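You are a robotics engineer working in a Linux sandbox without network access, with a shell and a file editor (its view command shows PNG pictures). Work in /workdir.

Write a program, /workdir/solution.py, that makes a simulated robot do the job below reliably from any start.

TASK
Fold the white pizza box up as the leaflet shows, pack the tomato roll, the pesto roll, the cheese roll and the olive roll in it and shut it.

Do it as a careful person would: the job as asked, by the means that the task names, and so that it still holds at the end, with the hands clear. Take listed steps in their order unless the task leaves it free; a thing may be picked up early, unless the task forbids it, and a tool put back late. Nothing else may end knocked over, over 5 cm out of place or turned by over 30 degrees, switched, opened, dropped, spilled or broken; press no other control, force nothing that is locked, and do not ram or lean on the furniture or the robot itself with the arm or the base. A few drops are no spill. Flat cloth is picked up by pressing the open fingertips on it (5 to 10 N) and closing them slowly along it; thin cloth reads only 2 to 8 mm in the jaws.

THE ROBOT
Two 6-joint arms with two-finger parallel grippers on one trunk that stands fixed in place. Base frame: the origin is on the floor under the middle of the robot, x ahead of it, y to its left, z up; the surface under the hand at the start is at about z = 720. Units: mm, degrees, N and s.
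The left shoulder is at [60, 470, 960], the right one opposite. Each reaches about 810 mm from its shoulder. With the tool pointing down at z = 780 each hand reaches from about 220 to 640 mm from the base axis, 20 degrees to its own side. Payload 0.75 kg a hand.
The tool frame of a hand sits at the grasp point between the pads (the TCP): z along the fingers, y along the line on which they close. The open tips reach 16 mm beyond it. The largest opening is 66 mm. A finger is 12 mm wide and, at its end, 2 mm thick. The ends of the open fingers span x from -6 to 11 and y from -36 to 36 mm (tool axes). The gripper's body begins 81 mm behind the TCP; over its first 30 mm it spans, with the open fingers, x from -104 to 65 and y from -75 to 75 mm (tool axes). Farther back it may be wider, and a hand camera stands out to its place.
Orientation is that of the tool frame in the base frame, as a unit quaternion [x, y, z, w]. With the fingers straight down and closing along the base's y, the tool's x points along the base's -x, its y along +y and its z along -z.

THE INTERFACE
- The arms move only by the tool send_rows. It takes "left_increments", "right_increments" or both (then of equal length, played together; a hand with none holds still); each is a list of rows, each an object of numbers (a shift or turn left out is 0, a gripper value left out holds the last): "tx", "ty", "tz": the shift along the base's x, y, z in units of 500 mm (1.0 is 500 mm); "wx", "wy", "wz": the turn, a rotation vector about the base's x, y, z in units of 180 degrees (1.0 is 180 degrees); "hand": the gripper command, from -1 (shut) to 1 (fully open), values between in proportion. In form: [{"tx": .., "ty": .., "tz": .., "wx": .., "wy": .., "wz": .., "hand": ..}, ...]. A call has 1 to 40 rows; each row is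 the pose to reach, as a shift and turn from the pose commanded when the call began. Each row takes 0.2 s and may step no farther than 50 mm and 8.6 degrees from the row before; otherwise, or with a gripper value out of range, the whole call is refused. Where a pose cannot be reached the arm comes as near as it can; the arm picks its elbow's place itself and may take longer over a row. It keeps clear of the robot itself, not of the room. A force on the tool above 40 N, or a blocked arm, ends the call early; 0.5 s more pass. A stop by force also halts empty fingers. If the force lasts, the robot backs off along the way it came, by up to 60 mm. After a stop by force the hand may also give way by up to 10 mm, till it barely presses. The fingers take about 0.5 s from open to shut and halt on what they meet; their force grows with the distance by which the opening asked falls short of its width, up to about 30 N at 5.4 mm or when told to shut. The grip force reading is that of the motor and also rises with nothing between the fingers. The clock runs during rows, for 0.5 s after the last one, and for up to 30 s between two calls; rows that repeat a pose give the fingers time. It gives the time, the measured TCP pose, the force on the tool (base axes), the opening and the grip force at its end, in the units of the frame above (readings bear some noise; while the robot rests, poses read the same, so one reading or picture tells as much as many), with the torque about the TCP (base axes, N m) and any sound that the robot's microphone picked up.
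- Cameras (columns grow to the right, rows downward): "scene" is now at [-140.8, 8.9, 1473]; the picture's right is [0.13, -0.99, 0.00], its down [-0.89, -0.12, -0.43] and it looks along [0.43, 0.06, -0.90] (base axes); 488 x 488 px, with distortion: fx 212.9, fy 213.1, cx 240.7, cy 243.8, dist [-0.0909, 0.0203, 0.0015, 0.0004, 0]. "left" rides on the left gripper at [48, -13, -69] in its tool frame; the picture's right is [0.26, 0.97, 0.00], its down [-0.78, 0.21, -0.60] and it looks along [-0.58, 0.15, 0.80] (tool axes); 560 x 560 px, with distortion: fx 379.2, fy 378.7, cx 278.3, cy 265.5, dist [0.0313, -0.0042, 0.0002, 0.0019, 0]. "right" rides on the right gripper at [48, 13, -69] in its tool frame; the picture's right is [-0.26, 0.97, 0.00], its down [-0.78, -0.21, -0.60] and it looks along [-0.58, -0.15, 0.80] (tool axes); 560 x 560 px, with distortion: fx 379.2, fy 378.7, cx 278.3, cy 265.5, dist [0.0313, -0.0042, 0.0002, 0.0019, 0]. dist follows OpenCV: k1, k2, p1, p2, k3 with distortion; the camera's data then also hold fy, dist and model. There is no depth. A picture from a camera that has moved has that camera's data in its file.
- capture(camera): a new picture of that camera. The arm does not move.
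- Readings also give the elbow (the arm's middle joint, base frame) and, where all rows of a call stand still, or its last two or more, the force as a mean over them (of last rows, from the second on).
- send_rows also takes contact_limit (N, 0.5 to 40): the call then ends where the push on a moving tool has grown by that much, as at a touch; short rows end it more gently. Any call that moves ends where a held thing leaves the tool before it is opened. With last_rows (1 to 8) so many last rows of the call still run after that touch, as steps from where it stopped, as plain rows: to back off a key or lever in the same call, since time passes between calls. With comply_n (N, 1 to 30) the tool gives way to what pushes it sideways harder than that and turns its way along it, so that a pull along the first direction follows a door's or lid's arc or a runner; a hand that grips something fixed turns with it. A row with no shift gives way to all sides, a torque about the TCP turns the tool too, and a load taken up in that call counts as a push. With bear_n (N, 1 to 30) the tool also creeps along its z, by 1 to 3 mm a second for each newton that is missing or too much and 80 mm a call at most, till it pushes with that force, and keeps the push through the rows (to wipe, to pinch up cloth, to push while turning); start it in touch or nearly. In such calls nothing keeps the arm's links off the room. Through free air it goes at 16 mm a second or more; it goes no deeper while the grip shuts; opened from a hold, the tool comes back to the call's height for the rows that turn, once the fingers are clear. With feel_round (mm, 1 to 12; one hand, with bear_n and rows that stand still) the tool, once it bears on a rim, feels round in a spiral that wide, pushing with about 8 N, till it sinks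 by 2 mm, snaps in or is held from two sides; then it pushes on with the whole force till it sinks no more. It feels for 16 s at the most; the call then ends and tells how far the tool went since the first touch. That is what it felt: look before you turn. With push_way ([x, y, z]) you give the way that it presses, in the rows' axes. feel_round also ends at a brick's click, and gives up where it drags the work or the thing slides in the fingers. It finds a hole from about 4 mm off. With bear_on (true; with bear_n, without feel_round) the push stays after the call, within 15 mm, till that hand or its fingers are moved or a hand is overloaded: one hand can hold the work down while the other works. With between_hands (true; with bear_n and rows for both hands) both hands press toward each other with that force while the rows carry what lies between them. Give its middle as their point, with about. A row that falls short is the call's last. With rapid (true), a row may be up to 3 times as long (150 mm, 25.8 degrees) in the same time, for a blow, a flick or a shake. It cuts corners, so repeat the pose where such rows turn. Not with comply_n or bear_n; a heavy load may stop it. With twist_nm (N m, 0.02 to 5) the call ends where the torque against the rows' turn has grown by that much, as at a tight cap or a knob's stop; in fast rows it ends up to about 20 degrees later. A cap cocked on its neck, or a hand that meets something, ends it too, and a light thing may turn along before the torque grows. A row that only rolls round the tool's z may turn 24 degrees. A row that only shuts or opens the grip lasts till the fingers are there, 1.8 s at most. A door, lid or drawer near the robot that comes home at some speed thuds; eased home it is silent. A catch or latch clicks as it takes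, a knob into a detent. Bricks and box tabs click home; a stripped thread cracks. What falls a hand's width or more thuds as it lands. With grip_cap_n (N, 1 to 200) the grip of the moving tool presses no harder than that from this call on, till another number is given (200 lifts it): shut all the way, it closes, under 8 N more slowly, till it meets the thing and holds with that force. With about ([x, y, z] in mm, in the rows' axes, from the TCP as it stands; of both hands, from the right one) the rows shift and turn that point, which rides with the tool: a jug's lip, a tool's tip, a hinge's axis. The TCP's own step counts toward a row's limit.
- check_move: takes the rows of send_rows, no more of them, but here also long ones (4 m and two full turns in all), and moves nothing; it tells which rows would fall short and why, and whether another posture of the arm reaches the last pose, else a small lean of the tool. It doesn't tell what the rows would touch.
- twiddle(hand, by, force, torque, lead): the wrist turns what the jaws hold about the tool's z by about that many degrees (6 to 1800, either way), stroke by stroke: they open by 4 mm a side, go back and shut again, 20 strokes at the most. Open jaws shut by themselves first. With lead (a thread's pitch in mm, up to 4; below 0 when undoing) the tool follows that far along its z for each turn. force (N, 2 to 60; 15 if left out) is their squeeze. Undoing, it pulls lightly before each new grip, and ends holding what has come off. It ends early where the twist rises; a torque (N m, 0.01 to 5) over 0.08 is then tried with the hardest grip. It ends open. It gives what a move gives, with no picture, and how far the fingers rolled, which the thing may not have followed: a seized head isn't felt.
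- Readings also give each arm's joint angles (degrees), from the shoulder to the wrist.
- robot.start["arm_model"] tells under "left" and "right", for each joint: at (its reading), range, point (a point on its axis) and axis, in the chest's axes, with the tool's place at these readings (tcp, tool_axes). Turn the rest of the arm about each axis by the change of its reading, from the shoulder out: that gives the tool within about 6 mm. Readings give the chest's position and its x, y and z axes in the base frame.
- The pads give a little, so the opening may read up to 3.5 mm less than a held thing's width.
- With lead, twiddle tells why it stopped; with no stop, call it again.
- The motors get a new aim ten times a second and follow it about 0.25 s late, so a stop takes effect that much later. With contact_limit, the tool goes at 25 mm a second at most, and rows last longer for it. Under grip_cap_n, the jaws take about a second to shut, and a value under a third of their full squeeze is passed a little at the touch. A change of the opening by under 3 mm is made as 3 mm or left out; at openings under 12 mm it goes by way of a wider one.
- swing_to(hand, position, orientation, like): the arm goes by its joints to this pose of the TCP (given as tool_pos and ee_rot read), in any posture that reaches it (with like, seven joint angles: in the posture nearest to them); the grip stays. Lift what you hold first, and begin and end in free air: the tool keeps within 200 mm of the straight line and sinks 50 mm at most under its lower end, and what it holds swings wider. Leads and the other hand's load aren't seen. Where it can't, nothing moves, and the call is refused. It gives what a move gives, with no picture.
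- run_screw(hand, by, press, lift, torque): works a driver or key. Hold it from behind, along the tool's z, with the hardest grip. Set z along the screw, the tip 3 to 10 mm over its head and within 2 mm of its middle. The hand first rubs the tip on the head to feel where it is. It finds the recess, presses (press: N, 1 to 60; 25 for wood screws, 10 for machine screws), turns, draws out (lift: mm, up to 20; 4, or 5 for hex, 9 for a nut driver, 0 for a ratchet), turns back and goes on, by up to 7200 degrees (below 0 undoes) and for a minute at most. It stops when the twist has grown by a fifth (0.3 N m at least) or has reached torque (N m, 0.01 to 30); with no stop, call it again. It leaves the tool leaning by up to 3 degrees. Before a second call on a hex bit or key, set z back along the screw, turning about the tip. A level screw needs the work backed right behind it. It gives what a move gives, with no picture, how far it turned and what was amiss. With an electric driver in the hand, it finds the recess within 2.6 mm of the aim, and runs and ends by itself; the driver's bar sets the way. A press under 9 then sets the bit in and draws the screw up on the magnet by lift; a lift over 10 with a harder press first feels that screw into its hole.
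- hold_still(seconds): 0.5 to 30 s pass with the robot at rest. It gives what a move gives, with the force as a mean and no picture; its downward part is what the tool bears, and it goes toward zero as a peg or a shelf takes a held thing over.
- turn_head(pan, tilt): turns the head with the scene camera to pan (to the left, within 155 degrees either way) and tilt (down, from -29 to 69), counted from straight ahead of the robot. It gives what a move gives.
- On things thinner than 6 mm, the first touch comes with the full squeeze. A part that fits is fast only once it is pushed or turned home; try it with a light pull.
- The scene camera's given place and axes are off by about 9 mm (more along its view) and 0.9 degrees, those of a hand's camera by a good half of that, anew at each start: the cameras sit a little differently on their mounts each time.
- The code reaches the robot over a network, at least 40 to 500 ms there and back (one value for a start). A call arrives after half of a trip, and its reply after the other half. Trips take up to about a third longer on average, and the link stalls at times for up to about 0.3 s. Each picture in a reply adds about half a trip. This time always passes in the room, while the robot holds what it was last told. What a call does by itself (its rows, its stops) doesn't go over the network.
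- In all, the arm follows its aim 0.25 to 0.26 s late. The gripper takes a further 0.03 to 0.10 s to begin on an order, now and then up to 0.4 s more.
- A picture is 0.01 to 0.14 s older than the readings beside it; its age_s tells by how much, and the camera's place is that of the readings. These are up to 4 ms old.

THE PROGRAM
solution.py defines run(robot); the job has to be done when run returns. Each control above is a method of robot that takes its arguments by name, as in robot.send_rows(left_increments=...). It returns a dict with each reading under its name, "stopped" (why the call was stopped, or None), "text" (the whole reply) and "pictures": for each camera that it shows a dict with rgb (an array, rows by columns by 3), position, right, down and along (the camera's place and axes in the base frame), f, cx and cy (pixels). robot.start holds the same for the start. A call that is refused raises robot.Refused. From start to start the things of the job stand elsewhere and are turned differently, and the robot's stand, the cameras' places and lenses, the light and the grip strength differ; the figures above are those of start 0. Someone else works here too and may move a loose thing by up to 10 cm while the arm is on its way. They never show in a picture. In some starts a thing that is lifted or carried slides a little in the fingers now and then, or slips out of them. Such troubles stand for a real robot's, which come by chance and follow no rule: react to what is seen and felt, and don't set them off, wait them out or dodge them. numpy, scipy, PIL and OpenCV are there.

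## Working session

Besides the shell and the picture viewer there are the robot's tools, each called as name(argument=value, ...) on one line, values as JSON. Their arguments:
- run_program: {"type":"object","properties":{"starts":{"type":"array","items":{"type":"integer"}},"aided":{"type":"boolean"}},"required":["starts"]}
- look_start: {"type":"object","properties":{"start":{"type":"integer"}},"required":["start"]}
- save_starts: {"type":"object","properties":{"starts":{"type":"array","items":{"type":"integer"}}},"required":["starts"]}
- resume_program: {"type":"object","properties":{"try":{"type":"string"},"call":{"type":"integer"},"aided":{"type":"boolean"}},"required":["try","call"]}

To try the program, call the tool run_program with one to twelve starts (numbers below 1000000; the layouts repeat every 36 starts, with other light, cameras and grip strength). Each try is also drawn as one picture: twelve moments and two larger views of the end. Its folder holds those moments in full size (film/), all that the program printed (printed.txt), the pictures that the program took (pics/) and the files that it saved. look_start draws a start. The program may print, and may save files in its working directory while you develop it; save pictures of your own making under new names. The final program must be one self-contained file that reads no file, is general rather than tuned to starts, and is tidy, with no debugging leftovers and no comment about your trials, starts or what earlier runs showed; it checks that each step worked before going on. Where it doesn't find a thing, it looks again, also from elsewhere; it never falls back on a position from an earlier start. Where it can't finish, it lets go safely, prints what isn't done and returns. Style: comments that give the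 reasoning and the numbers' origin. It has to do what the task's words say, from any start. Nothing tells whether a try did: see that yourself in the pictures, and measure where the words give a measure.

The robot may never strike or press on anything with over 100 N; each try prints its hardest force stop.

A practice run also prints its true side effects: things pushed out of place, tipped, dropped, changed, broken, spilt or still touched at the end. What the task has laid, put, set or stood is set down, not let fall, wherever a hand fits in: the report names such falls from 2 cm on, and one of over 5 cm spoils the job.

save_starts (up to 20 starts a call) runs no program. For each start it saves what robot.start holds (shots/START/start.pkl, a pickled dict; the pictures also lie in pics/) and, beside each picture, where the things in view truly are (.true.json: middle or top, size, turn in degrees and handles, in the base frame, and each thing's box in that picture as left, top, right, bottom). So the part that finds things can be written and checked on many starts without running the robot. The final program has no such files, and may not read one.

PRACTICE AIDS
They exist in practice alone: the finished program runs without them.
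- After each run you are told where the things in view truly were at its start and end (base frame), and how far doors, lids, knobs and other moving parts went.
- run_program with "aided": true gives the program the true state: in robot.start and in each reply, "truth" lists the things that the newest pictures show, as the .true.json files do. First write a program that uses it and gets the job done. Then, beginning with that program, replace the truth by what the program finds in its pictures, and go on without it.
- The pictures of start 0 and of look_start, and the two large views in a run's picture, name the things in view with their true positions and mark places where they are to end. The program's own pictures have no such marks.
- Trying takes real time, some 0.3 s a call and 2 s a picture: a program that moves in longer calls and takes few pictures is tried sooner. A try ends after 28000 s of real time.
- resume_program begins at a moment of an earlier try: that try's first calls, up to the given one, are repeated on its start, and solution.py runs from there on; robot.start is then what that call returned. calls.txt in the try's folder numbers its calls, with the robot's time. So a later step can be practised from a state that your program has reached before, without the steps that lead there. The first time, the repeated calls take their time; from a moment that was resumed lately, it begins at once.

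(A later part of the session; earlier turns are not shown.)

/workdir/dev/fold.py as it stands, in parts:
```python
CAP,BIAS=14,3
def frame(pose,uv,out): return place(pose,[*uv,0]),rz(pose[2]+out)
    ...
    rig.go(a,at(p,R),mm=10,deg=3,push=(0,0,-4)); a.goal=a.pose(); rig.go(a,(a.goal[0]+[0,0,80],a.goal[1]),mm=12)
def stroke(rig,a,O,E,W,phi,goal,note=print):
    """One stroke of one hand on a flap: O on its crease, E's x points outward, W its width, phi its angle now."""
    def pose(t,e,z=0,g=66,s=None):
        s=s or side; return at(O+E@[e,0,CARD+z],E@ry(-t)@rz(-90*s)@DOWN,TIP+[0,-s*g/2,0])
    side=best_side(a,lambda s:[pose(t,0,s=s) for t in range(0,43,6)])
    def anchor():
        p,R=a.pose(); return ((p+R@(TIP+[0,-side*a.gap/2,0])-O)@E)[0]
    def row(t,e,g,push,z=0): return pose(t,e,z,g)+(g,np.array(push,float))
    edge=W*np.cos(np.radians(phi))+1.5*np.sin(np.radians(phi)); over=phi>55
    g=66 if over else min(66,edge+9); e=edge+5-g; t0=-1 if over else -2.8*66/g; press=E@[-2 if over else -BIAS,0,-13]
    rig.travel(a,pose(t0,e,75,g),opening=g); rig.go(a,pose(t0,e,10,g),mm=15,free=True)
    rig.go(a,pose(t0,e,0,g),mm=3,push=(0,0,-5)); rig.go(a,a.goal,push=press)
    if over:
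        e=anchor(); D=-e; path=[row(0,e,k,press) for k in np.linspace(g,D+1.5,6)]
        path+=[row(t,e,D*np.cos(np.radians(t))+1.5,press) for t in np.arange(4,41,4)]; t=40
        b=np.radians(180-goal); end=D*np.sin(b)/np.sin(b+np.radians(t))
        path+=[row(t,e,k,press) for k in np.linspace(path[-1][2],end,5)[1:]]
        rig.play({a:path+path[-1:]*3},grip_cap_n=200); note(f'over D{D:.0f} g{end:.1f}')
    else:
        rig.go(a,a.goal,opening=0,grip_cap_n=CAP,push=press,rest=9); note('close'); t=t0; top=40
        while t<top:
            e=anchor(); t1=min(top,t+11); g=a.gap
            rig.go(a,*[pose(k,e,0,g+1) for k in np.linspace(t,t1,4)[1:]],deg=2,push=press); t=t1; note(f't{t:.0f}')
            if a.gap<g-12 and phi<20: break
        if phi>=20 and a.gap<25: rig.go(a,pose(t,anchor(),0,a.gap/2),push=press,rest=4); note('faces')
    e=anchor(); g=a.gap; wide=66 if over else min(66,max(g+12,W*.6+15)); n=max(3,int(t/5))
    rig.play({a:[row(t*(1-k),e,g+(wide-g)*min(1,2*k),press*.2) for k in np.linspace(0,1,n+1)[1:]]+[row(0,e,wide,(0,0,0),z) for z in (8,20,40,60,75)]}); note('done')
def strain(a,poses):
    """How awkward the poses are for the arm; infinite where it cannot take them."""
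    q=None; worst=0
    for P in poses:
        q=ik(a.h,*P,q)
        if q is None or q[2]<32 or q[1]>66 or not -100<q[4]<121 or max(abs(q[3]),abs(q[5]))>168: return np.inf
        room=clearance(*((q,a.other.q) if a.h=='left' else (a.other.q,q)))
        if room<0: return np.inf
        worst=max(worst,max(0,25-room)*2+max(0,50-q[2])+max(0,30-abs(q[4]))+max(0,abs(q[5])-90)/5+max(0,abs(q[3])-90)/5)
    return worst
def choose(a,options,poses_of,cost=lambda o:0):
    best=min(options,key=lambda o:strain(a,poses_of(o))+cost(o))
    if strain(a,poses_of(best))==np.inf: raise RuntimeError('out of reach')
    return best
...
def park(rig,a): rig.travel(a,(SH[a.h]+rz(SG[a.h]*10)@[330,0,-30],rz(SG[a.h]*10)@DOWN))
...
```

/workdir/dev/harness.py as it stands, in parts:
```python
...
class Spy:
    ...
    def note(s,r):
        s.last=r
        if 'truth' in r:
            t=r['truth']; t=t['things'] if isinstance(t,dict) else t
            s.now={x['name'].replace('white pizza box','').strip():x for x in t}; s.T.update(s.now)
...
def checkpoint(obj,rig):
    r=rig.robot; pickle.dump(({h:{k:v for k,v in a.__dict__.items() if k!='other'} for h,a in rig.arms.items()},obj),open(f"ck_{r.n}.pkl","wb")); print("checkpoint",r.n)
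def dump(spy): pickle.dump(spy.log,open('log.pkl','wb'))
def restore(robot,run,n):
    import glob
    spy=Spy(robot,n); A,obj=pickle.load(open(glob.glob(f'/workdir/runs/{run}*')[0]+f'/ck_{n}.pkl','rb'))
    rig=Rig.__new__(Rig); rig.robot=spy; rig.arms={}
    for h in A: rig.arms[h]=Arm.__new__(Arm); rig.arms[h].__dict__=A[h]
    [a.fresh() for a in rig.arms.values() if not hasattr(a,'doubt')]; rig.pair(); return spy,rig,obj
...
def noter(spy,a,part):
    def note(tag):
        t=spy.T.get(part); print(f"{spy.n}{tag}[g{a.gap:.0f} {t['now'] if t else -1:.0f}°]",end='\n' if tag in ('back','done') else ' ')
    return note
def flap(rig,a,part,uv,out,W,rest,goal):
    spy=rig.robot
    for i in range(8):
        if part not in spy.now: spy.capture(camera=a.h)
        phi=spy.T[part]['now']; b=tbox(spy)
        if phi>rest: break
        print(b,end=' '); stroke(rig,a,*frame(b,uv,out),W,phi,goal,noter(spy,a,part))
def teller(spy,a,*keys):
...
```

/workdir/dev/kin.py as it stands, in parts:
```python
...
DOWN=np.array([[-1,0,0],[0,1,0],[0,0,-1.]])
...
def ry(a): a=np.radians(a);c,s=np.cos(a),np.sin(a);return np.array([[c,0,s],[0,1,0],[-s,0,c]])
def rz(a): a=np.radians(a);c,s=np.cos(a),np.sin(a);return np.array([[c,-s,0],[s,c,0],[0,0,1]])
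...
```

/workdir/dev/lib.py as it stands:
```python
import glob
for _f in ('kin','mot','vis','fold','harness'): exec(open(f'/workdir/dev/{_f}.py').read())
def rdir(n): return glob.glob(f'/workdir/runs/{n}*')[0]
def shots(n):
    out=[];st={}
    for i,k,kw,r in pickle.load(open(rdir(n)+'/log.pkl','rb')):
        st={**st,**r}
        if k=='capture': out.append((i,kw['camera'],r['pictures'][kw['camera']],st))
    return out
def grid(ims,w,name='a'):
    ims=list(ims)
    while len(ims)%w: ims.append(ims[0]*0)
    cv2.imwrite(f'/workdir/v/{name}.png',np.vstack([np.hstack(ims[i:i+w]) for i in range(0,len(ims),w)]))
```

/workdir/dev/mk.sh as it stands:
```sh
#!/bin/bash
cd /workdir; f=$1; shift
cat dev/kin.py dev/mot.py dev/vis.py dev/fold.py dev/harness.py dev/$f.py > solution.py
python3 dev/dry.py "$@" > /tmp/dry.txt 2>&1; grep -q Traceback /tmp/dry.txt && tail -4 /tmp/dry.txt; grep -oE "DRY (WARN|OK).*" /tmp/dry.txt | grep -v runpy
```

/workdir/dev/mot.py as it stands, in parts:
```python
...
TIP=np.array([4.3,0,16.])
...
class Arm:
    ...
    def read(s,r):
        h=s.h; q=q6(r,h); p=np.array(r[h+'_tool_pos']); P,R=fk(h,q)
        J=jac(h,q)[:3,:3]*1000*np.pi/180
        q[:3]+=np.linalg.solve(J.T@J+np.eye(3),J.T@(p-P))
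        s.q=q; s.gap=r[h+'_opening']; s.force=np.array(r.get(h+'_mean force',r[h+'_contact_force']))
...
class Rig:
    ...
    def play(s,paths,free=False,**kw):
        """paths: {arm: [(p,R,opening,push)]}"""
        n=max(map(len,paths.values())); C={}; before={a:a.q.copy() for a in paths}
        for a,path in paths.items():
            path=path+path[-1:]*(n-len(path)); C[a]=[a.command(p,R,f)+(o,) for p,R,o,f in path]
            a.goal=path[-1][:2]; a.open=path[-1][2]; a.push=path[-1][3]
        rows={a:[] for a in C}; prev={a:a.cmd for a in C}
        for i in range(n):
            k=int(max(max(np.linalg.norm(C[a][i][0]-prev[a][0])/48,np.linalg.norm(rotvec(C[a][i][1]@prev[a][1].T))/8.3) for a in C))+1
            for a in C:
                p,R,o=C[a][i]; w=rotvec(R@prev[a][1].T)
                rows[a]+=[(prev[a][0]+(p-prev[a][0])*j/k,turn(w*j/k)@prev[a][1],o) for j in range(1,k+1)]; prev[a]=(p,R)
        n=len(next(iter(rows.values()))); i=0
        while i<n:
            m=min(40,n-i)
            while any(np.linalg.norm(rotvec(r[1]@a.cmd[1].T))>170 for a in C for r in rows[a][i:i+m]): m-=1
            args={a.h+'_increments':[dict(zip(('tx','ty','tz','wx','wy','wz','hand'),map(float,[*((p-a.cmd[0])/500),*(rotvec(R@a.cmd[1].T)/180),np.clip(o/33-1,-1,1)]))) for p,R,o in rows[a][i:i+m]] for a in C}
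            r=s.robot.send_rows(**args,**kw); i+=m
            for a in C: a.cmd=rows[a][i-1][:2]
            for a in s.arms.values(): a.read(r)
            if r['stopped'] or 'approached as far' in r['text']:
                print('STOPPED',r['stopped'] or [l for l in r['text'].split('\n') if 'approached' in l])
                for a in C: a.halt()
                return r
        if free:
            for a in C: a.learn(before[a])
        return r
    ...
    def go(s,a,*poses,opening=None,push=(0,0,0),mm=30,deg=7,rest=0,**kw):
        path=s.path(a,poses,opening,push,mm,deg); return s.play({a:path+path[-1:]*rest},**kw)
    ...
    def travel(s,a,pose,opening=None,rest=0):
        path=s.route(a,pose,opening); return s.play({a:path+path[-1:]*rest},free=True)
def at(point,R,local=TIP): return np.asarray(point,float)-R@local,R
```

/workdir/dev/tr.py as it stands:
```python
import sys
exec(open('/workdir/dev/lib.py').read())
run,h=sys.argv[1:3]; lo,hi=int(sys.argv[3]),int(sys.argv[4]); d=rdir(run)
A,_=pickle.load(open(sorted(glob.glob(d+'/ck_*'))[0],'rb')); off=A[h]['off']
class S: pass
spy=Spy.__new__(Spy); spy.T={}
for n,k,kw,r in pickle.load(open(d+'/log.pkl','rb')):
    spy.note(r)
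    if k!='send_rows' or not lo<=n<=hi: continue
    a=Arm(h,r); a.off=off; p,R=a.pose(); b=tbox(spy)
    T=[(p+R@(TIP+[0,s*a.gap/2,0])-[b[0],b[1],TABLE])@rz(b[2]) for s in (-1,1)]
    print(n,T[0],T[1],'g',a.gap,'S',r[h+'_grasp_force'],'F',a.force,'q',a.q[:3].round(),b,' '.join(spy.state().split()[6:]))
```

resume_program(try="019_start35", call=177, aided=true)

```text
start 35: the program ran to its end; ended at 616 s after 99 calls; force stops 0; side effects: none; picture: runs/024_start35/film.png
truly, at the start (base frame, mm): white pizza box middle [417.0, 109.0, 721.0], turned 4.0 degrees; tomato roll middle [300.0, -289.0, 742.0], turned 177.0 degrees; white pizza box inside top [417.0, 111.0, 723.0], turned 4.0 degrees; pesto roll middle [390.0, -294.0, 742.0], turned -103.0 degrees; cheese roll middle [306.0, -193.0, 742.0], turned -23.0 degrees; olive roll middle [396.0, -198.0, 742.0], turned 57.0 degrees; white pizza box left side middle [293.0, 100.0, 721.0], turned to 0.0 degrees (shut 90.0, open 0.0); white pizza box left front ear middle [302.0, -19.0, 721.0], turned to -0.0 degrees (shut 90.0, open 0.0); white pizza box front wall middle [426.0, -10.0, 721.0], turned to -0.0 degrees (shut 90.0, open 0.0); white pizza box wall top middle [428.0, -39.0, 721.0], turned to -0.0 degrees (shut 90.0, open 0.0); white pizza box inner wall middle [430.0, -67.0, 721.0], turned to -0.0 degrees (shut 90.0, open 0.0); white pizza box left back ear middle [284.0, 219.0, 721.0], turned to 0.0 degrees (shut 90.0, open 0.0); white pizza box back wall middle [409.0, 229.0, 721.0], turned to -0.0 degrees (shut 90.0, open 0.0); serving board middle [348.0, -243.0, 726.0], turned 177.0 degrees; white pizza box right side middle [542.0, 119.0, 721.0], turned to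 0.0 degrees (shut 90.0, open 0.0); white pizza box right front ear middle [550.0, -1.0, 721.0], turned to -0.0 degrees (shut 90.0, open 0.0)
truly, at the end (base frame, mm): white pizza box middle [425.0, 76.0, 722.0], turned 0.0 degrees; tomato roll middle [300.0, -289.0, 742.0], turned 177.0 degrees; white pizza box inside top [425.0, 77.0, 723.0], turned 0.0 degrees; pesto roll middle [390.0, -294.0, 742.0], turned -103.0 degrees; cheese roll middle [306.0, -193.0, 742.0], turned -23.0 degrees; olive roll middle [396.0, -198.0, 742.0], turned 57.0 degrees; white pizza box inner wall middle [426.0, -40.0, 797.0], turned to 28.5 degrees (shut 90.0, open 0.0); white pizza box wall top middle [426.0, -45.0, 769.0], turned to 14.8 degrees (shut 90.0, open 0.0); white pizza box right back ear middle [509.0, 173.0, 756.0], turned to 77.4 degrees (shut 90.0, open 0.0); white pizza box front wall middle [426.0, -31.0, 744.0], turned to 60.4 degrees (shut 90.0, open 0.0); white pizza box left back ear middle [341.0, 171.0, 756.0], turned to 79.3 degrees (shut 90.0, open 0.0); white pizza box left front ear middle [343.0, -17.0, 757.0], turned to 87.9 degrees (shut 90.0, open 0.0); white pizza box back wall middle [425.0, 195.0, 722.0], turned to 0.0 degrees (shut 90.0, open 0.0); white pizza box right side middle [535.0, 76.0, 745.0], turned to 65.6 degrees (shut 90.0, open 0.0); white pizza box left side middle [316.0, 75.0, 745.0], turned to 65.6 degrees (shut 90.0, open 0.0); white pizza box right front ear middle [509.0, -15.0, 757.0], turned to 88.9 degrees (shut 90.0, open 0.0)
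truly, parts that move: white pizza box left side turns from 90 (shut) to 0 (open) degrees: 0 at the start, 0 to 87.2 on the way, 65.6 at the end; white pizza box left front ear turns from 90 (shut) to 0 (open) degrees: -0 at the start, -0.9 to 157 on the way, 87.9 at the end; white pizza box front wall turns from 90 (shut) to 0 (open) degrees: -0 at the start, -1.2 to 107.1 on the way, 60.4 at the end; white pizza box wall top turns from 90 (shut) to 0 (open) degrees: -0 at the start, -0.4 to 34.5 on the way, 14.8 at the end; white pizza box inner wall turns from 90 (shut) to 0 (open) degrees: -0 at the start, -0 to 54.9 on the way, 28.5 at the end; white pizza box left back ear turns from 90 (shut) to 0 (open) degrees: 0 at the start, -0.6 to 148.8 on the way, 79.3 at the end; white pizza box back wall turns from 90 (shut) to 0 (open) degrees: -0 at the start, -2.4 to 0.2 on the way, 0 at the end; white pizza box right side turns from 90 (shut) to 0 (open) degrees: 0 at the start, 0 to 86.7 on the way, 65.6 at the end
box [417.0, 255.0, 722.0] y-1 t0 LS80 LFE-1 LBE-1 RS79 RFE-4
190 hold g 30.0 e [-3.1  3.5  1.5] y-1
(-1, 20) box [407.0, 267.0, 722.0] y6 t0 LFE73 RFE-4 LS79 RS79 LBE-1 RBE-4
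(1, 0) box [406.0, 267.0, 722.0] y6 t0 LBE80 RFE-4 FW-1 LS80 LFE73 RBE-4
212 hold g 30.0 e [-1.9  0.8  1. ] y6
(1, 0) box [410.0, 272.0, 722.0] y5 t0 RFE76 LFE73 RS80 LS80 RBE-4 LBE80
(-1, 0) box [413.0, 271.0, 722.0] y4 t0 RBE78 LFE73 FW-1 RS81 RFE76 LBE80
checkpoint 232
237close[g44 -0°] 238t8[g44 1°] 239t19[g44 4°] 240t30[g44 3°] 241t40[g44 3°] 242done[g57 -0°]
box [413.0, 270.0, 722.0] y4 t0 IW15 RFE76 LFE72 RS80 LS80 RBE78 LBE79
checkpoint 251
(1, -20, -10)
255 w1 g 0.0 e [-0.6 -1.  -1.5] IW14 LS80 LFE72
256 w2 g 0.0 e [ 0.7 -0.  -0.6] IW24 WT4 FW3 LS80 LFE72
257 w3 g 0.0 e [0.6 2.3 2.4] IW28 WT8 FW9 LS80 LFE72
258 w4 g 0.0 e [ 0.4  0.7 -1. ] IW29 WT8 FW15 LFE72 LS80
259 w5 g 0.0 e [ 0.4  0.1 -0.6] IW30 WT9 FW24 LFE72 LS80
260 w6 g 0.0 e [0.1 0.7 0.2] IW30 WT9 FW35 LFE72 LS80
261 w7 g 19.8 e [ 0.2  0.  -1.2] IW29 WT9 FW53 LFE77 LS76
262 w8 g 35.7 e [ 0.2 -0.3  1. ] IW29 WT9 FW66 LFE82 LS74
263 w9 g 47.5 e [0.1 0.8 3.1] IW29 WT9 FW80 LFE86 LS74
264 w10 g 50.9 e [1.1 1.5 3.6] WT11 IW33 FW92 LFE98 LS75
265 w11 g 45.6 e [1.1 3.1 7.2] WT16 IW41 FW95 LFE111 LS74
266 w12 g 43.7 e [ 2.2  5.3 10.4] WT17 IW49 FW99 LFE127 LS71
267 w13 g 37.6 e [ 3.   7.6 17.3] WT18 IW53 FW101 LFE132 LS70
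268 w14 g 33.8 e [ 3.1 11.4 23.5] WT18 IW54 FW102 LFE134 LS70
269 w15 g 26.2 e [ 4.  13.1 27.9] IW55 WT18 FW102 LFE135 LS70
270 w16 g 18.6 e [ 5.  14.9 27.4] WT21 IW54 FW104 LFE147 LS70
271 w17 g 10.6 e [ 4.9 15.4 29.1] WT22 IW53 FW104 LFE145 LS69
272 shut g 0.0 e [ 5.1 15.4 29.8] WT23 IW49 FW103 LFE140 LS69
273 open g 40.3 e [ 6.8  9.2 23.9] WT34 IW46 FW107 LFE157 LS67
box [425.0, 76.0, 722.0] y0 t0 IW28 WT15 RBE77 FW60 LBE79 LFE88 RS66 LS66 RFE89 [1.  1.1 1.1 1.  1.2 1. ] [0.9 1.1 1.2 1.  1.2 1. ]
checkpoint 276
```

```bash
cd /workdir; python3 - <<'E'
s=open('dev/fold.py').read()
a=s.index("def stroke("); b=s.index("def strain(")
s=s[:a]+'''def stroke(rig,a,O,E,W,phi,goal,note=print,spots=(0,),top=42):
    """One stroke of one hand on a flap: O on its crease, E's x points outward, W its width, phi its angle now."""
    edge=W*np.cos(np.radians(phi))+1.5*np.sin(np.radians(phi)); flat=phi<6
    D=2.5 if flat else min(61-edge,(W*np.sin(np.radians(goal-90-top))+1.5)/np.cos(np.radians(top))); g=W+D if flat else min(66,D+max(edge,0)+10)
    def pose(t,e,z,g,tip=-1,o=None):
        s,v=o or pick; return at(O+E@[e,v,z],E@ry(-t)@rz(-90*s)@DOWN,TIP+[0,tip*s*g/2,0])
    pick=choose(a,[(s,v) for s in (1,-1) for v in spots],lambda o:[pose(-8,-D,75,g,o=o)]+[pose(t,-D,CARD,g,o=o) for t in range(-8,top+1,10)],lambda o:spots.index(o[1]))
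    def anchor():
        p,R=a.pose(); return ((p+R@(TIP+[0,-pick[0]*a.gap/2,0])-O)@E)[0]
    press=E@[-BIAS,0,-13]; t0=-np.degrees(CARD/g) if flat else 0
    if flat:
        rig.travel(a,pose(-8,W+8,75,g,1),opening=g); rig.go(a,pose(-8,W+8,9,g,1),mm=15,free=True,grip_cap_n=200)
        rig.go(a,pose(-8,W+8,0,g,1),pose(-8,W-4,0,g,1),mm=3,push=(0,0,-4)); rig.go(a,pose(t0,W-4,0,g,1),deg=2,push=(0,0,-6))
    else:
        rig.travel(a,pose(0,-D,75,g),opening=g); rig.go(a,pose(0,-D,12,g),mm=15,free=True,grip_cap_n=200); rig.go(a,pose(0,-D,CARD,g),mm=3,push=(0,0,-6))
    e=anchor(); rig.go(a,pose(t0,e,CARD,g),push=press); note(f'set e{e:.0f}')
    rig.go(a,a.goal,opening=0,grip_cap_n=CAP,push=press,rest=3 if flat else 6); note(f'close e{anchor():.0f}'); t=t0
    for t1 in (12,27,top):
        e=anchor(); g=a.gap
        rig.go(a,*[pose(k,e,CARD,g) for k in np.linspace(t,t1,7)[1:]],push=press); t=t1; note(f't{t:.0f} e{anchor():.0f}')
    for i in range(4):
        if abs(g-a.gap)<2: break
        g=a.gap; rig.go(a,pose(t,anchor(),CARD,g),push=press,rest=2); note(f'more e{anchor():.0f}')
    e=anchor(); g=a.gap; wide=min(66,max(g+12,D+W*.8+8))
    rows=[pose(t*(1-k),e,CARD,w)+(w,press*.3) for k in np.linspace(0,1,9)[1:] for w in [g+(wide-g)*min(1,2*k)]]
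    rig.play({a:rows+[pose(0,e,z,wide)+(wide,np.zeros(3)) for z in (10,22,40,60,75)]},grip_cap_n=200); note('done')
'''+s[b:]
s=s.replace("CAP,BIAS=14,3","CAP,BIAS=8,3")
open('dev/fold.py','w').write(s)
s=open('dev/harness.py').read()
s=s.replace("def flap(rig,a,part,uv,out,W,rest,goal):","def flap(rig,a,part,uv,out,W,rest,goal,spots=(0,),n=6):").replace("for i in range(8):\n        if part","for i in range(n):\n        if part").replace("phi,goal,noter(spy,a,part))","phi,goal,noter(spy,a,part),spots)")
open('dev/harness.py','w').write(s)
E
cat > dev/e15.py <<'E'
def run(robot):
    spy,rig,b=restore(robot,'018',38); L=rig.arms['left']; R=rig.arms['right']
    try:
        park(rig,R)
        for p in ([330,350,950.],[450,200,900],[350,300,850]): rig.travel(L,(np.array(p),rz(p[2]-900)@DOWN))
        flap(rig,L,'left side',(-99,0),180,51.2,86,154,(0,-50,50),5)
        flap(rig,L,'right side',(99,0),0,51.2,86,154,(0,-50,50),5); checkpoint(b,rig)
    finally: dump(spy)
E
dev/mk.sh e15 018 38
```

```text
DRY WARN call 64 left {'jump'} [ 32.  37.  80.  -2.  59. -63.]
DRY WARN call 74 left {'jump'} [ 32.  37.  80.  -2.  59. -63.]
DRY WARN call 84 left {'jump'} [ 32.  37.  80.  -2.  58. -63.]
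DRY WARN call 94 left {'jump'} [ 32.  37.  80.  -2.  58. -63.]
DRY WARN call 104 left {'jump'} [ 32.  37.  80.  -2.  58. -63.]
DRY OK 104 calls 191 s
```

resume_program(try="018_start35", call=38, aided=true)

```text
start 35: the program crashed; ended at 280 s after 95 calls; force stops 5, the hardest at 45 N; side effects: none; picture: runs/025_start35/film.png
truly, at the start (base frame, mm): white pizza box middle [417.0, 109.0, 721.0], turned 4.0 degrees; tomato roll middle [300.0, -289.0, 742.0], turned 177.0 degrees; white pizza box inside top [417.0, 111.0, 723.0], turned 4.0 degrees; pesto roll middle [390.0, -294.0, 742.0], turned -103.0 degrees; cheese roll middle [306.0, -193.0, 742.0], turned -23.0 degrees; olive roll middle [396.0, -198.0, 742.0], turned 57.0 degrees; white pizza box left side middle [293.0, 100.0, 721.0], turned to 0.0 degrees (shut 90.0, open 0.0); white pizza box left front ear middle [302.0, -19.0, 721.0], turned to -0.0 degrees (shut 90.0, open 0.0); white pizza box front wall middle [426.0, -10.0, 721.0], turned to -0.0 degrees (shut 90.0, open 0.0); white pizza box wall top middle [428.0, -39.0, 721.0], turned to -0.0 degrees (shut 90.0, open 0.0); white pizza box inner wall middle [430.0, -67.0, 721.0], turned to -0.0 degrees (shut 90.0, open 0.0); white pizza box left back ear middle [284.0, 219.0, 721.0], turned to 0.0 degrees (shut 90.0, open 0.0); white pizza box back wall middle [409.0, 229.0, 721.0], turned to -0.0 degrees (shut 90.0, open 0.0); serving board middle [348.0, -243.0, 726.0], turned 177.0 degrees; white pizza box right side middle [542.0, 119.0, 721.0], turned to 0.0 degrees (shut 90.0, open 0.0); white pizza box right front ear middle [550.0, -1.0, 721.0], turned to -0.0 degrees (shut 90.0, open 0.0)
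truly, at the end (base frame, mm): white pizza box middle [475.0, 262.0, 722.0], turned -1.0 degrees; tomato roll middle [300.0, -289.0, 742.0], turned 177.0 degrees; white pizza box inside top [475.0, 264.0, 723.0], turned -1.0 degrees; pesto roll middle [390.0, -294.0, 742.0], turned -103.0 degrees; cheese roll middle [306.0, -193.0, 742.0], turned -23.0 degrees; olive roll middle [396.0, -198.0, 742.0], turned 57.0 degrees; white pizza box right side middle [600.0, 261.0, 722.0], turned to 0.0 degrees (shut 90.0, open 0.0); white pizza box right back ear middle [601.0, 380.0, 722.0], turned to 0.7 degrees (shut 90.0, open 0.0); white pizza box back wall middle [476.0, 382.0, 722.0], turned to -0.0 degrees (shut 90.0, open 0.0); white pizza box right front ear middle [598.0, 141.0, 722.0], turned to 0.1 degrees (shut 90.0, open 0.0); white pizza box right lid wing middle [592.0, 499.0, 722.0], turned to 0.1 degrees (shut 90.0, open 0.0); white pizza box front wall middle [474.0, 142.0, 722.0], turned to 0.1 degrees (shut 90.0, open 0.0); white pizza box lid middle [477.0, 496.0, 721.0], turned to -0.0 degrees (shut 90.0, open 0.0); white pizza box wall top middle [473.0, 114.0, 722.0], turned to 0.0 degrees (shut 90.0, open 0.0); serving board middle [348.0, -243.0, 726.0], turned 177.0 degrees; white pizza box inner wall middle [473.0, 85.0, 722.0], turned to 0.0 degrees (shut 90.0, open 0.0)
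truly, parts that move: white pizza box left side turns from 90 (shut) to 0 (open) degrees: 0 at the start, 0 to 0.1 on the way, 0.1 at the end; white pizza box left front ear turns from 90 (shut) to 0 (open) degrees: -0 at the start, -0 to 0.8 on the way, 0.8 at the end; white pizza box front wall turns from 90 (shut) to 0 (open) degrees: -0 at the start, -0 to 0.1 on the way, 0.1 at the end; white pizza box wall top turns from 90 (shut) to 0 (open) degrees: -0 at the start, -0 to -0 on the way, 0 at the end; white pizza box inner wall turns from 90 (shut) to 0 (open) degrees: -0 at the start, -0 to -0 on the way, 0 at the end; white pizza box left back ear turns from 90 (shut) to 0 (open) degrees: 0 at the start, 0 to 0.2 on the way, 0.2 at the end; white pizza box back wall turns from 90 (shut) to 0 (open) degrees: -0 at the start, -0 to 0.1 on the way, -0 at the end; white pizza box right side turns from 90 (shut) to 0 (open) degrees: 0 at the start, 0 to 0.1 on the way, 0 at the end
proached as far as the arm can: row 1 (row 1: the arm would meet the robot's body; short by 26.0 mm and 4.0 degrees)"]
89t12 e21[g27 -0°] STOPPED ["left hand out of reach, approached as far as the arm can: row 1 (row 1: the arm would meet the robot's body; short by 17.0 mm and 6.0 degrees)"]
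90t27 e28[g12 -0°] STOPPED ["left hand out of reach, approached as far as the arm can: row 1 (row 1: the arm would meet the robot's body; short by 13.0 mm and 6.0 degrees)"]
91t42 e35[g1 -0°] STOPPED ["left hand out of reach, approached as far as the arm can: row 1 (row 1: the arm would meet the robot's body; short by 13.0 mm and 7.0 degrees)"]
92more e35[g1 -0°] STOPPED stopped in row 8 (left hand): the force on the tool passed its limit at 44 N (the readings are from after the stop); the commanded pose is now the measured one
93done[g39 -0°]
[402.6 270.5  -5.8] 98set e-1[g54 0°] 99close e28[g0 0°] 100t12 e27[g0 0°] 101t27 e27[g0 0°] 102t42 e26[g0 0°] 103done[g52 0°]
[456.6 266.5  -0.3] 108set e-2[g53 0°] 109close e4[g43 -0°] 110t12 e5[g23 -0°] 111t27 e9[g0 -0°] 112t42 e9[g0 -0°] 113done[g52 0°]
[459.6 265.5  -0.5] 118set e-0[g52 0°] 119close e6[g42 -0°] 120t12 e6[g26 -0°] 121t27 e11[g0 -0°] 122t42 e10[g0 -0°] 123done[g52 -0°]
[464.6 264.5  -0.5] 128set e-2[g54 0°] 129close e5[g43 0°] 130t12 e6[g26 -0°] 131t27 e10[g0 -0°] 132t42 e10[g0 -0°] 133done[g51 0°]
[469.6 262.5  -0.5] Traceback (most recent call last):
  File "<frozen runpy>", line 203, in _run_module_as_main
  File "<frozen runpy>", line 88, in _run_code
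  File "solution.py", line 418, in run
    flap(rig,L,'right side',(99,0),0,51.2,86,154,(0,-50,50),5); checkpoint(b,rig)
    ~~~~^^^^^^^^^^^^^^^^^^^^^^^^^^^^^^^^^^^^^^^^^^^^^^^^^^^^^^
  File "solution.py", line 404, in flap
    print(b,end=' '); stroke(rig,a,*frame(b,uv,out),W,phi,goal,noter(spy,a,part),spots)
                      ~~~~~~^^^^^^^^^^^^^^^^^^^^^^^^^^^^^^^^^^^^^^^^^^^^^^^^^^^^^^^^^^^
  File "solution.py", line 275, in stroke
    pick=choose(a,[(s,v) for s in (1,-1) for v in spots],lambda o:[pose(-8,-D,75,g,o=o)]+[pose(t,-D,CARD,g,o=o) for t in range(-8,top+1,10)],lambda o:spots.index(o[1]))
  File "solution.py", line 307, in choose
    if strain(a,poses_of(best))==np.inf: raise RuntimeError('out of reach')
                                         ^^^^^^^^^^^^^^^^^^^^^^^^^^^^^^^^^^
RuntimeError: out of reach
```

```bash
cd /workdir; sed 's/left hand out of reach, approached as far as the arm can//; s/the force on the tool passed its limit//; s/(the readings.*//' runs/025*/printed.txt | head -14 | cut -c1-220; cp runs/018*/ck_38.pkl runs/025_start35/; python3 dev/tr.py 025 left 42 52 | cut -c1-170;  python3 dev/tr.py 025 left 104 112 | cut -c1-170
```

```text
[420.6 271.5  -2.9] STOPPED stopped in row 8 (left hand):  at 40 N 
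47set e0[g53 0°] 48close e4[g48 -0°] 49t12 e9[g30 0°] 50t27 e24[g0 -0°] 51t42 e24[g0 -0°] 52done[g51 -0°]
[409.6 271.5  -3.9] STOPPED stopped in row 8 (left hand):  at 40 N 
57set e2[g54 -0°] 58close e6[g47 -0°] 59t12 e12[g32 0°] 60t27 e29[g0 -0°] 61t42 e29[g0 -0°] STOPPED [": row 8 (row 8: the arm would meet the robot's body; short by 3.0 mm and 4.0 degrees)"]
62done[g51 -0°]
[397.6 269.5  -5.5] STOPPED [": row 1 (row 1: the arm would meet the robot's body; short by 40.0 mm and 6.0 degrees)"]
STOPPED [": row 1 (row 1: the arm would meet the robot's body; short by 10.0 mm and 6.0 degrees)"]
STOPPED [": row 1 (row 1: the arm would meet the robot's body; short by 11.0 mm and 3.0 degrees)"]
STOPPED [": row 1 (row 1: the arm would meet the robot's body; short by 12.0 mm and 2.0 degrees)"]
STOPPED [": row 1 (row 1: the arm would meet the robot's body; short by 15.0 mm and 3.0 degrees)"]
67set e16[g54 -0°] STOPPED [": row 1 (row 1: the arm would meet the robot's body; short by 11.0 mm and 1.0 degrees)"]
68close e26[g35 -0°] STOPPED [": row 1 (row 1: the arm would meet the robot's body; short by 16.0 mm and 4.0 degrees)"]
69t12 e36[g19 -0°] 70t27 e44[g0 -0°] 71t42 e44[g0 -0°] STOPPED stopped in row 2 (left hand):  at 45 N 
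72done[g25 -0°]
42 [-98.    6.1 115.4] [-49.5  51.1 115.6] g 66.1 S 0.1 F [12.6 -9.  -3.4] q [ 31.  10. 121.] [420.6 271.5  -2.9] 
43 [-159.3  -50.5   74.6] [-105.9  -50.5   82.2] g 54.0 S 0.0 F [ 2.5 -2.8  6.6] q [ 52.  12. 128.] [420.6 271.5  -2.9] 
44 [-161.4  -49.4    8.3] [-107.9  -49.7   15.7] g 54.0 S 0.1 F [-2.6  5.2  7.8] q [ 52.  23. 129.] [420.6 271.5  -2.9] 
45 [-157.8  -49.     1.3] [-101.6  -49.8    8.4] g 56.6 S 0.1 F [ 3.2 -4.7 -0.4] q [ 52.  25. 128.] [420.6 271.5  -2.9] 
46 [-155.   -48.1    0.9] [-103.   -49.1    3.4] g 52.1 S 0.0 F [-15.5  11.1  21.6] q [ 49.  27. 125.] [423.6 271.5  -2.3] 
47 [-156.3  -48.6    0. ] [-103.2  -49.4    3.1] g 53.2 S 0.0 F [ 8.9 -8.6 22.4] q [ 49.  27. 126.] [423.6 271.5  -2.3] 
48 [-150.9  -48.5    0.2] [-103.1  -49.3    3.2] g 47.9 S 6.5 F [ 4.7 -4.8 22.7] q [ 49.  27. 126.] [420.6 271.5  -2.3] 
49 [-134.   -50.2    9.9] [-104.2  -50.1    3.8] g 30.4 S 0.4 F [-2.5  4.   7.6] q [ 42.  31. 115.] [416.6 271.5  -3.2] 
50 [-112.2  -48.3    3.7] [-112.2  -48.3    3.7] g 0.0 S 17.2 F [-11.9   7.8   5.9] q [ 38.  39. 104.] [410.6 271.5  -3.9] 
51 [-112.   -48.5    3.6] [-112.   -48.5    3.6] g 0.0 S 17.7 F [-13.4  10.9  20.9] q [34. 48. 92.] [410.6 271.5  -3.9] 
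52 [-167.8  -50.5   72.6] [-116.5  -49.8   72. ] g 51.3 S 0.0 F [ -1.6   2.8 -10.4] q [ 51.  13. 127.] [409.6 271.5  -3.9] 
104 [104.8  48.8  83.7] [158.7  48.9  76.6] g 54.3 S 0.1 F [-31.5  10.2   0.5] q [17. 57. 44.] [456.6 266.5  -0.2] 
105 [105.2  50.3  17.2] [159.   50.1   9.8] g 54.3 S 0.0 F [-20.3   5.7   4.4] q [17. 64. 45.] [456.6 266.5  -0.2] 
106 [98.8 51.7  8.6] [154.6  51.6   2.1] g 56.2 S 3.4 F [33.6 -8.3  6.2] q [17. 61. 51.] [456.6 266.5  -0.2] 
107 [97.6 52.5  4.5] [149.9  52.8   2.1] g 52.4 S 0.1 F [27.2 -6.2 10.7] q [17. 57. 60.] [455.6 266.5  -0.5] 
108 [97.1 52.3  5.2] [149.8  52.3   2. ] g 52.8 S 0.1 F [-24.5   8.6  11.8] q [17. 58. 59.] [455.6 266.5  -0.2] 
109 [105.1  52.3   4.3] [147.9  52.4   1.8] g 42.9 S 6.2 F [ 4.7 -1.1  9.6] q [17. 58. 58.] [454.6 266.5  -0.2] 
110 [105.5  52.3   4.2] [128.3  52.3   8.3] g 23.2 S 2.0 F [-0.3  0.2 20.2] q [19. 47. 80.] [455.6 266.5  -0.2] 
111 [105.3  52.9   4.6] [105.3  52.9   4.6] g 0.0 S 12.9 F [ 6.  -4.6 17.3] q [22. 42. 97.] [459.6 266.5  -0.5] 
112 [104.3  51.8   4.6] [104.3  51.8   4.6] g 0.0 S 12.7 F [ 3.5  2.9 17.2] q [ 24.  41. 109.] [459.6 266.5  -0.7] 
```

```bash
cd /workdir; ls; ls dev; ls runs | tail -30; wc -l dev/*.py; cat dev/mk.sh
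```

```text
dev
pics
runs
shots
solution.py
start0
tab.py
v
a1.py
a10.py
a2.py
a3.py
a4.py
a5.py
a6.py
a7.py
a8.py
a9.py
cam.py
crop.py
dry.py
e10.py
e11.py
e12.py
e13.py
e14.py
e15.py
e2.py
e3.py
e4.py
e5.py
e6.py
e7.py
e8.py
e9.py
fit0.py
fit1.py
fold.py
harness.py
kin.py
lay.py
lib.py
mk.sh
mont.py
mot.py
obs.pkl
replay.py
tr.py
vis.py
002_start1
004_start0
005_start0
006_start0
007_start0
008_start35
009_start35
010_start35
011_start35
012_start35
013_start35
014_start35
015_start35
016_start35
017_start35
018_start35
019_start35
020_start35
021_start35
022_start35
023_start35
024_start35
025_start35
   18 dev/a1.py
   10 dev/a10.py
   17 dev/a2.py
    7 dev/a3.py
   13 dev/a4.py
   27 dev/a5.py
   32 dev/a6.py
    4 dev/a7.py
   12 dev/a8.py
   14 dev/a9.py
   14 dev/cam.py
    8 dev/crop.py
   42 dev/dry.py
   25 dev/e10.py
   24 dev/e11.py
    6 dev/e12.py
    6 dev/e13.py
   19 dev/e14.py
    8 dev/e15.py
   34 dev/e2.py
   25 dev/e3.py
    8 dev/e4.py
   24 dev/e5.py
   17 dev/e6.py
   19 dev/e7.py
   27 dev/e8.py
   23 dev/e9.py
   68 dev/fit0.py
   61 dev/fit1.py
   99 dev/fold.py
   61 dev/harness.py
   52 dev/kin.py
   14 dev/lay.py
   13 dev/lib.py
   14 dev/mont.py
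   88 dev/mot.py
   26 dev/replay.py
   12 dev/tr.py
  111 dev/vis.py
 1102 total
#!/bin/bash
cd /workdir; f=$1; shift
cat dev/kin.py dev/mot.py dev/vis.py dev/fold.py dev/harness.py dev/$f.py > solution.py
python3 dev/dry.py "$@" > /tmp/dry.txt 2>&1; grep -q Traceback /tmp/dry.txt && tail -4 /tmp/dry.txt; grep -oE "DRY (WARN|OK).*" /tmp/dry.txt | grep -v runpy
```

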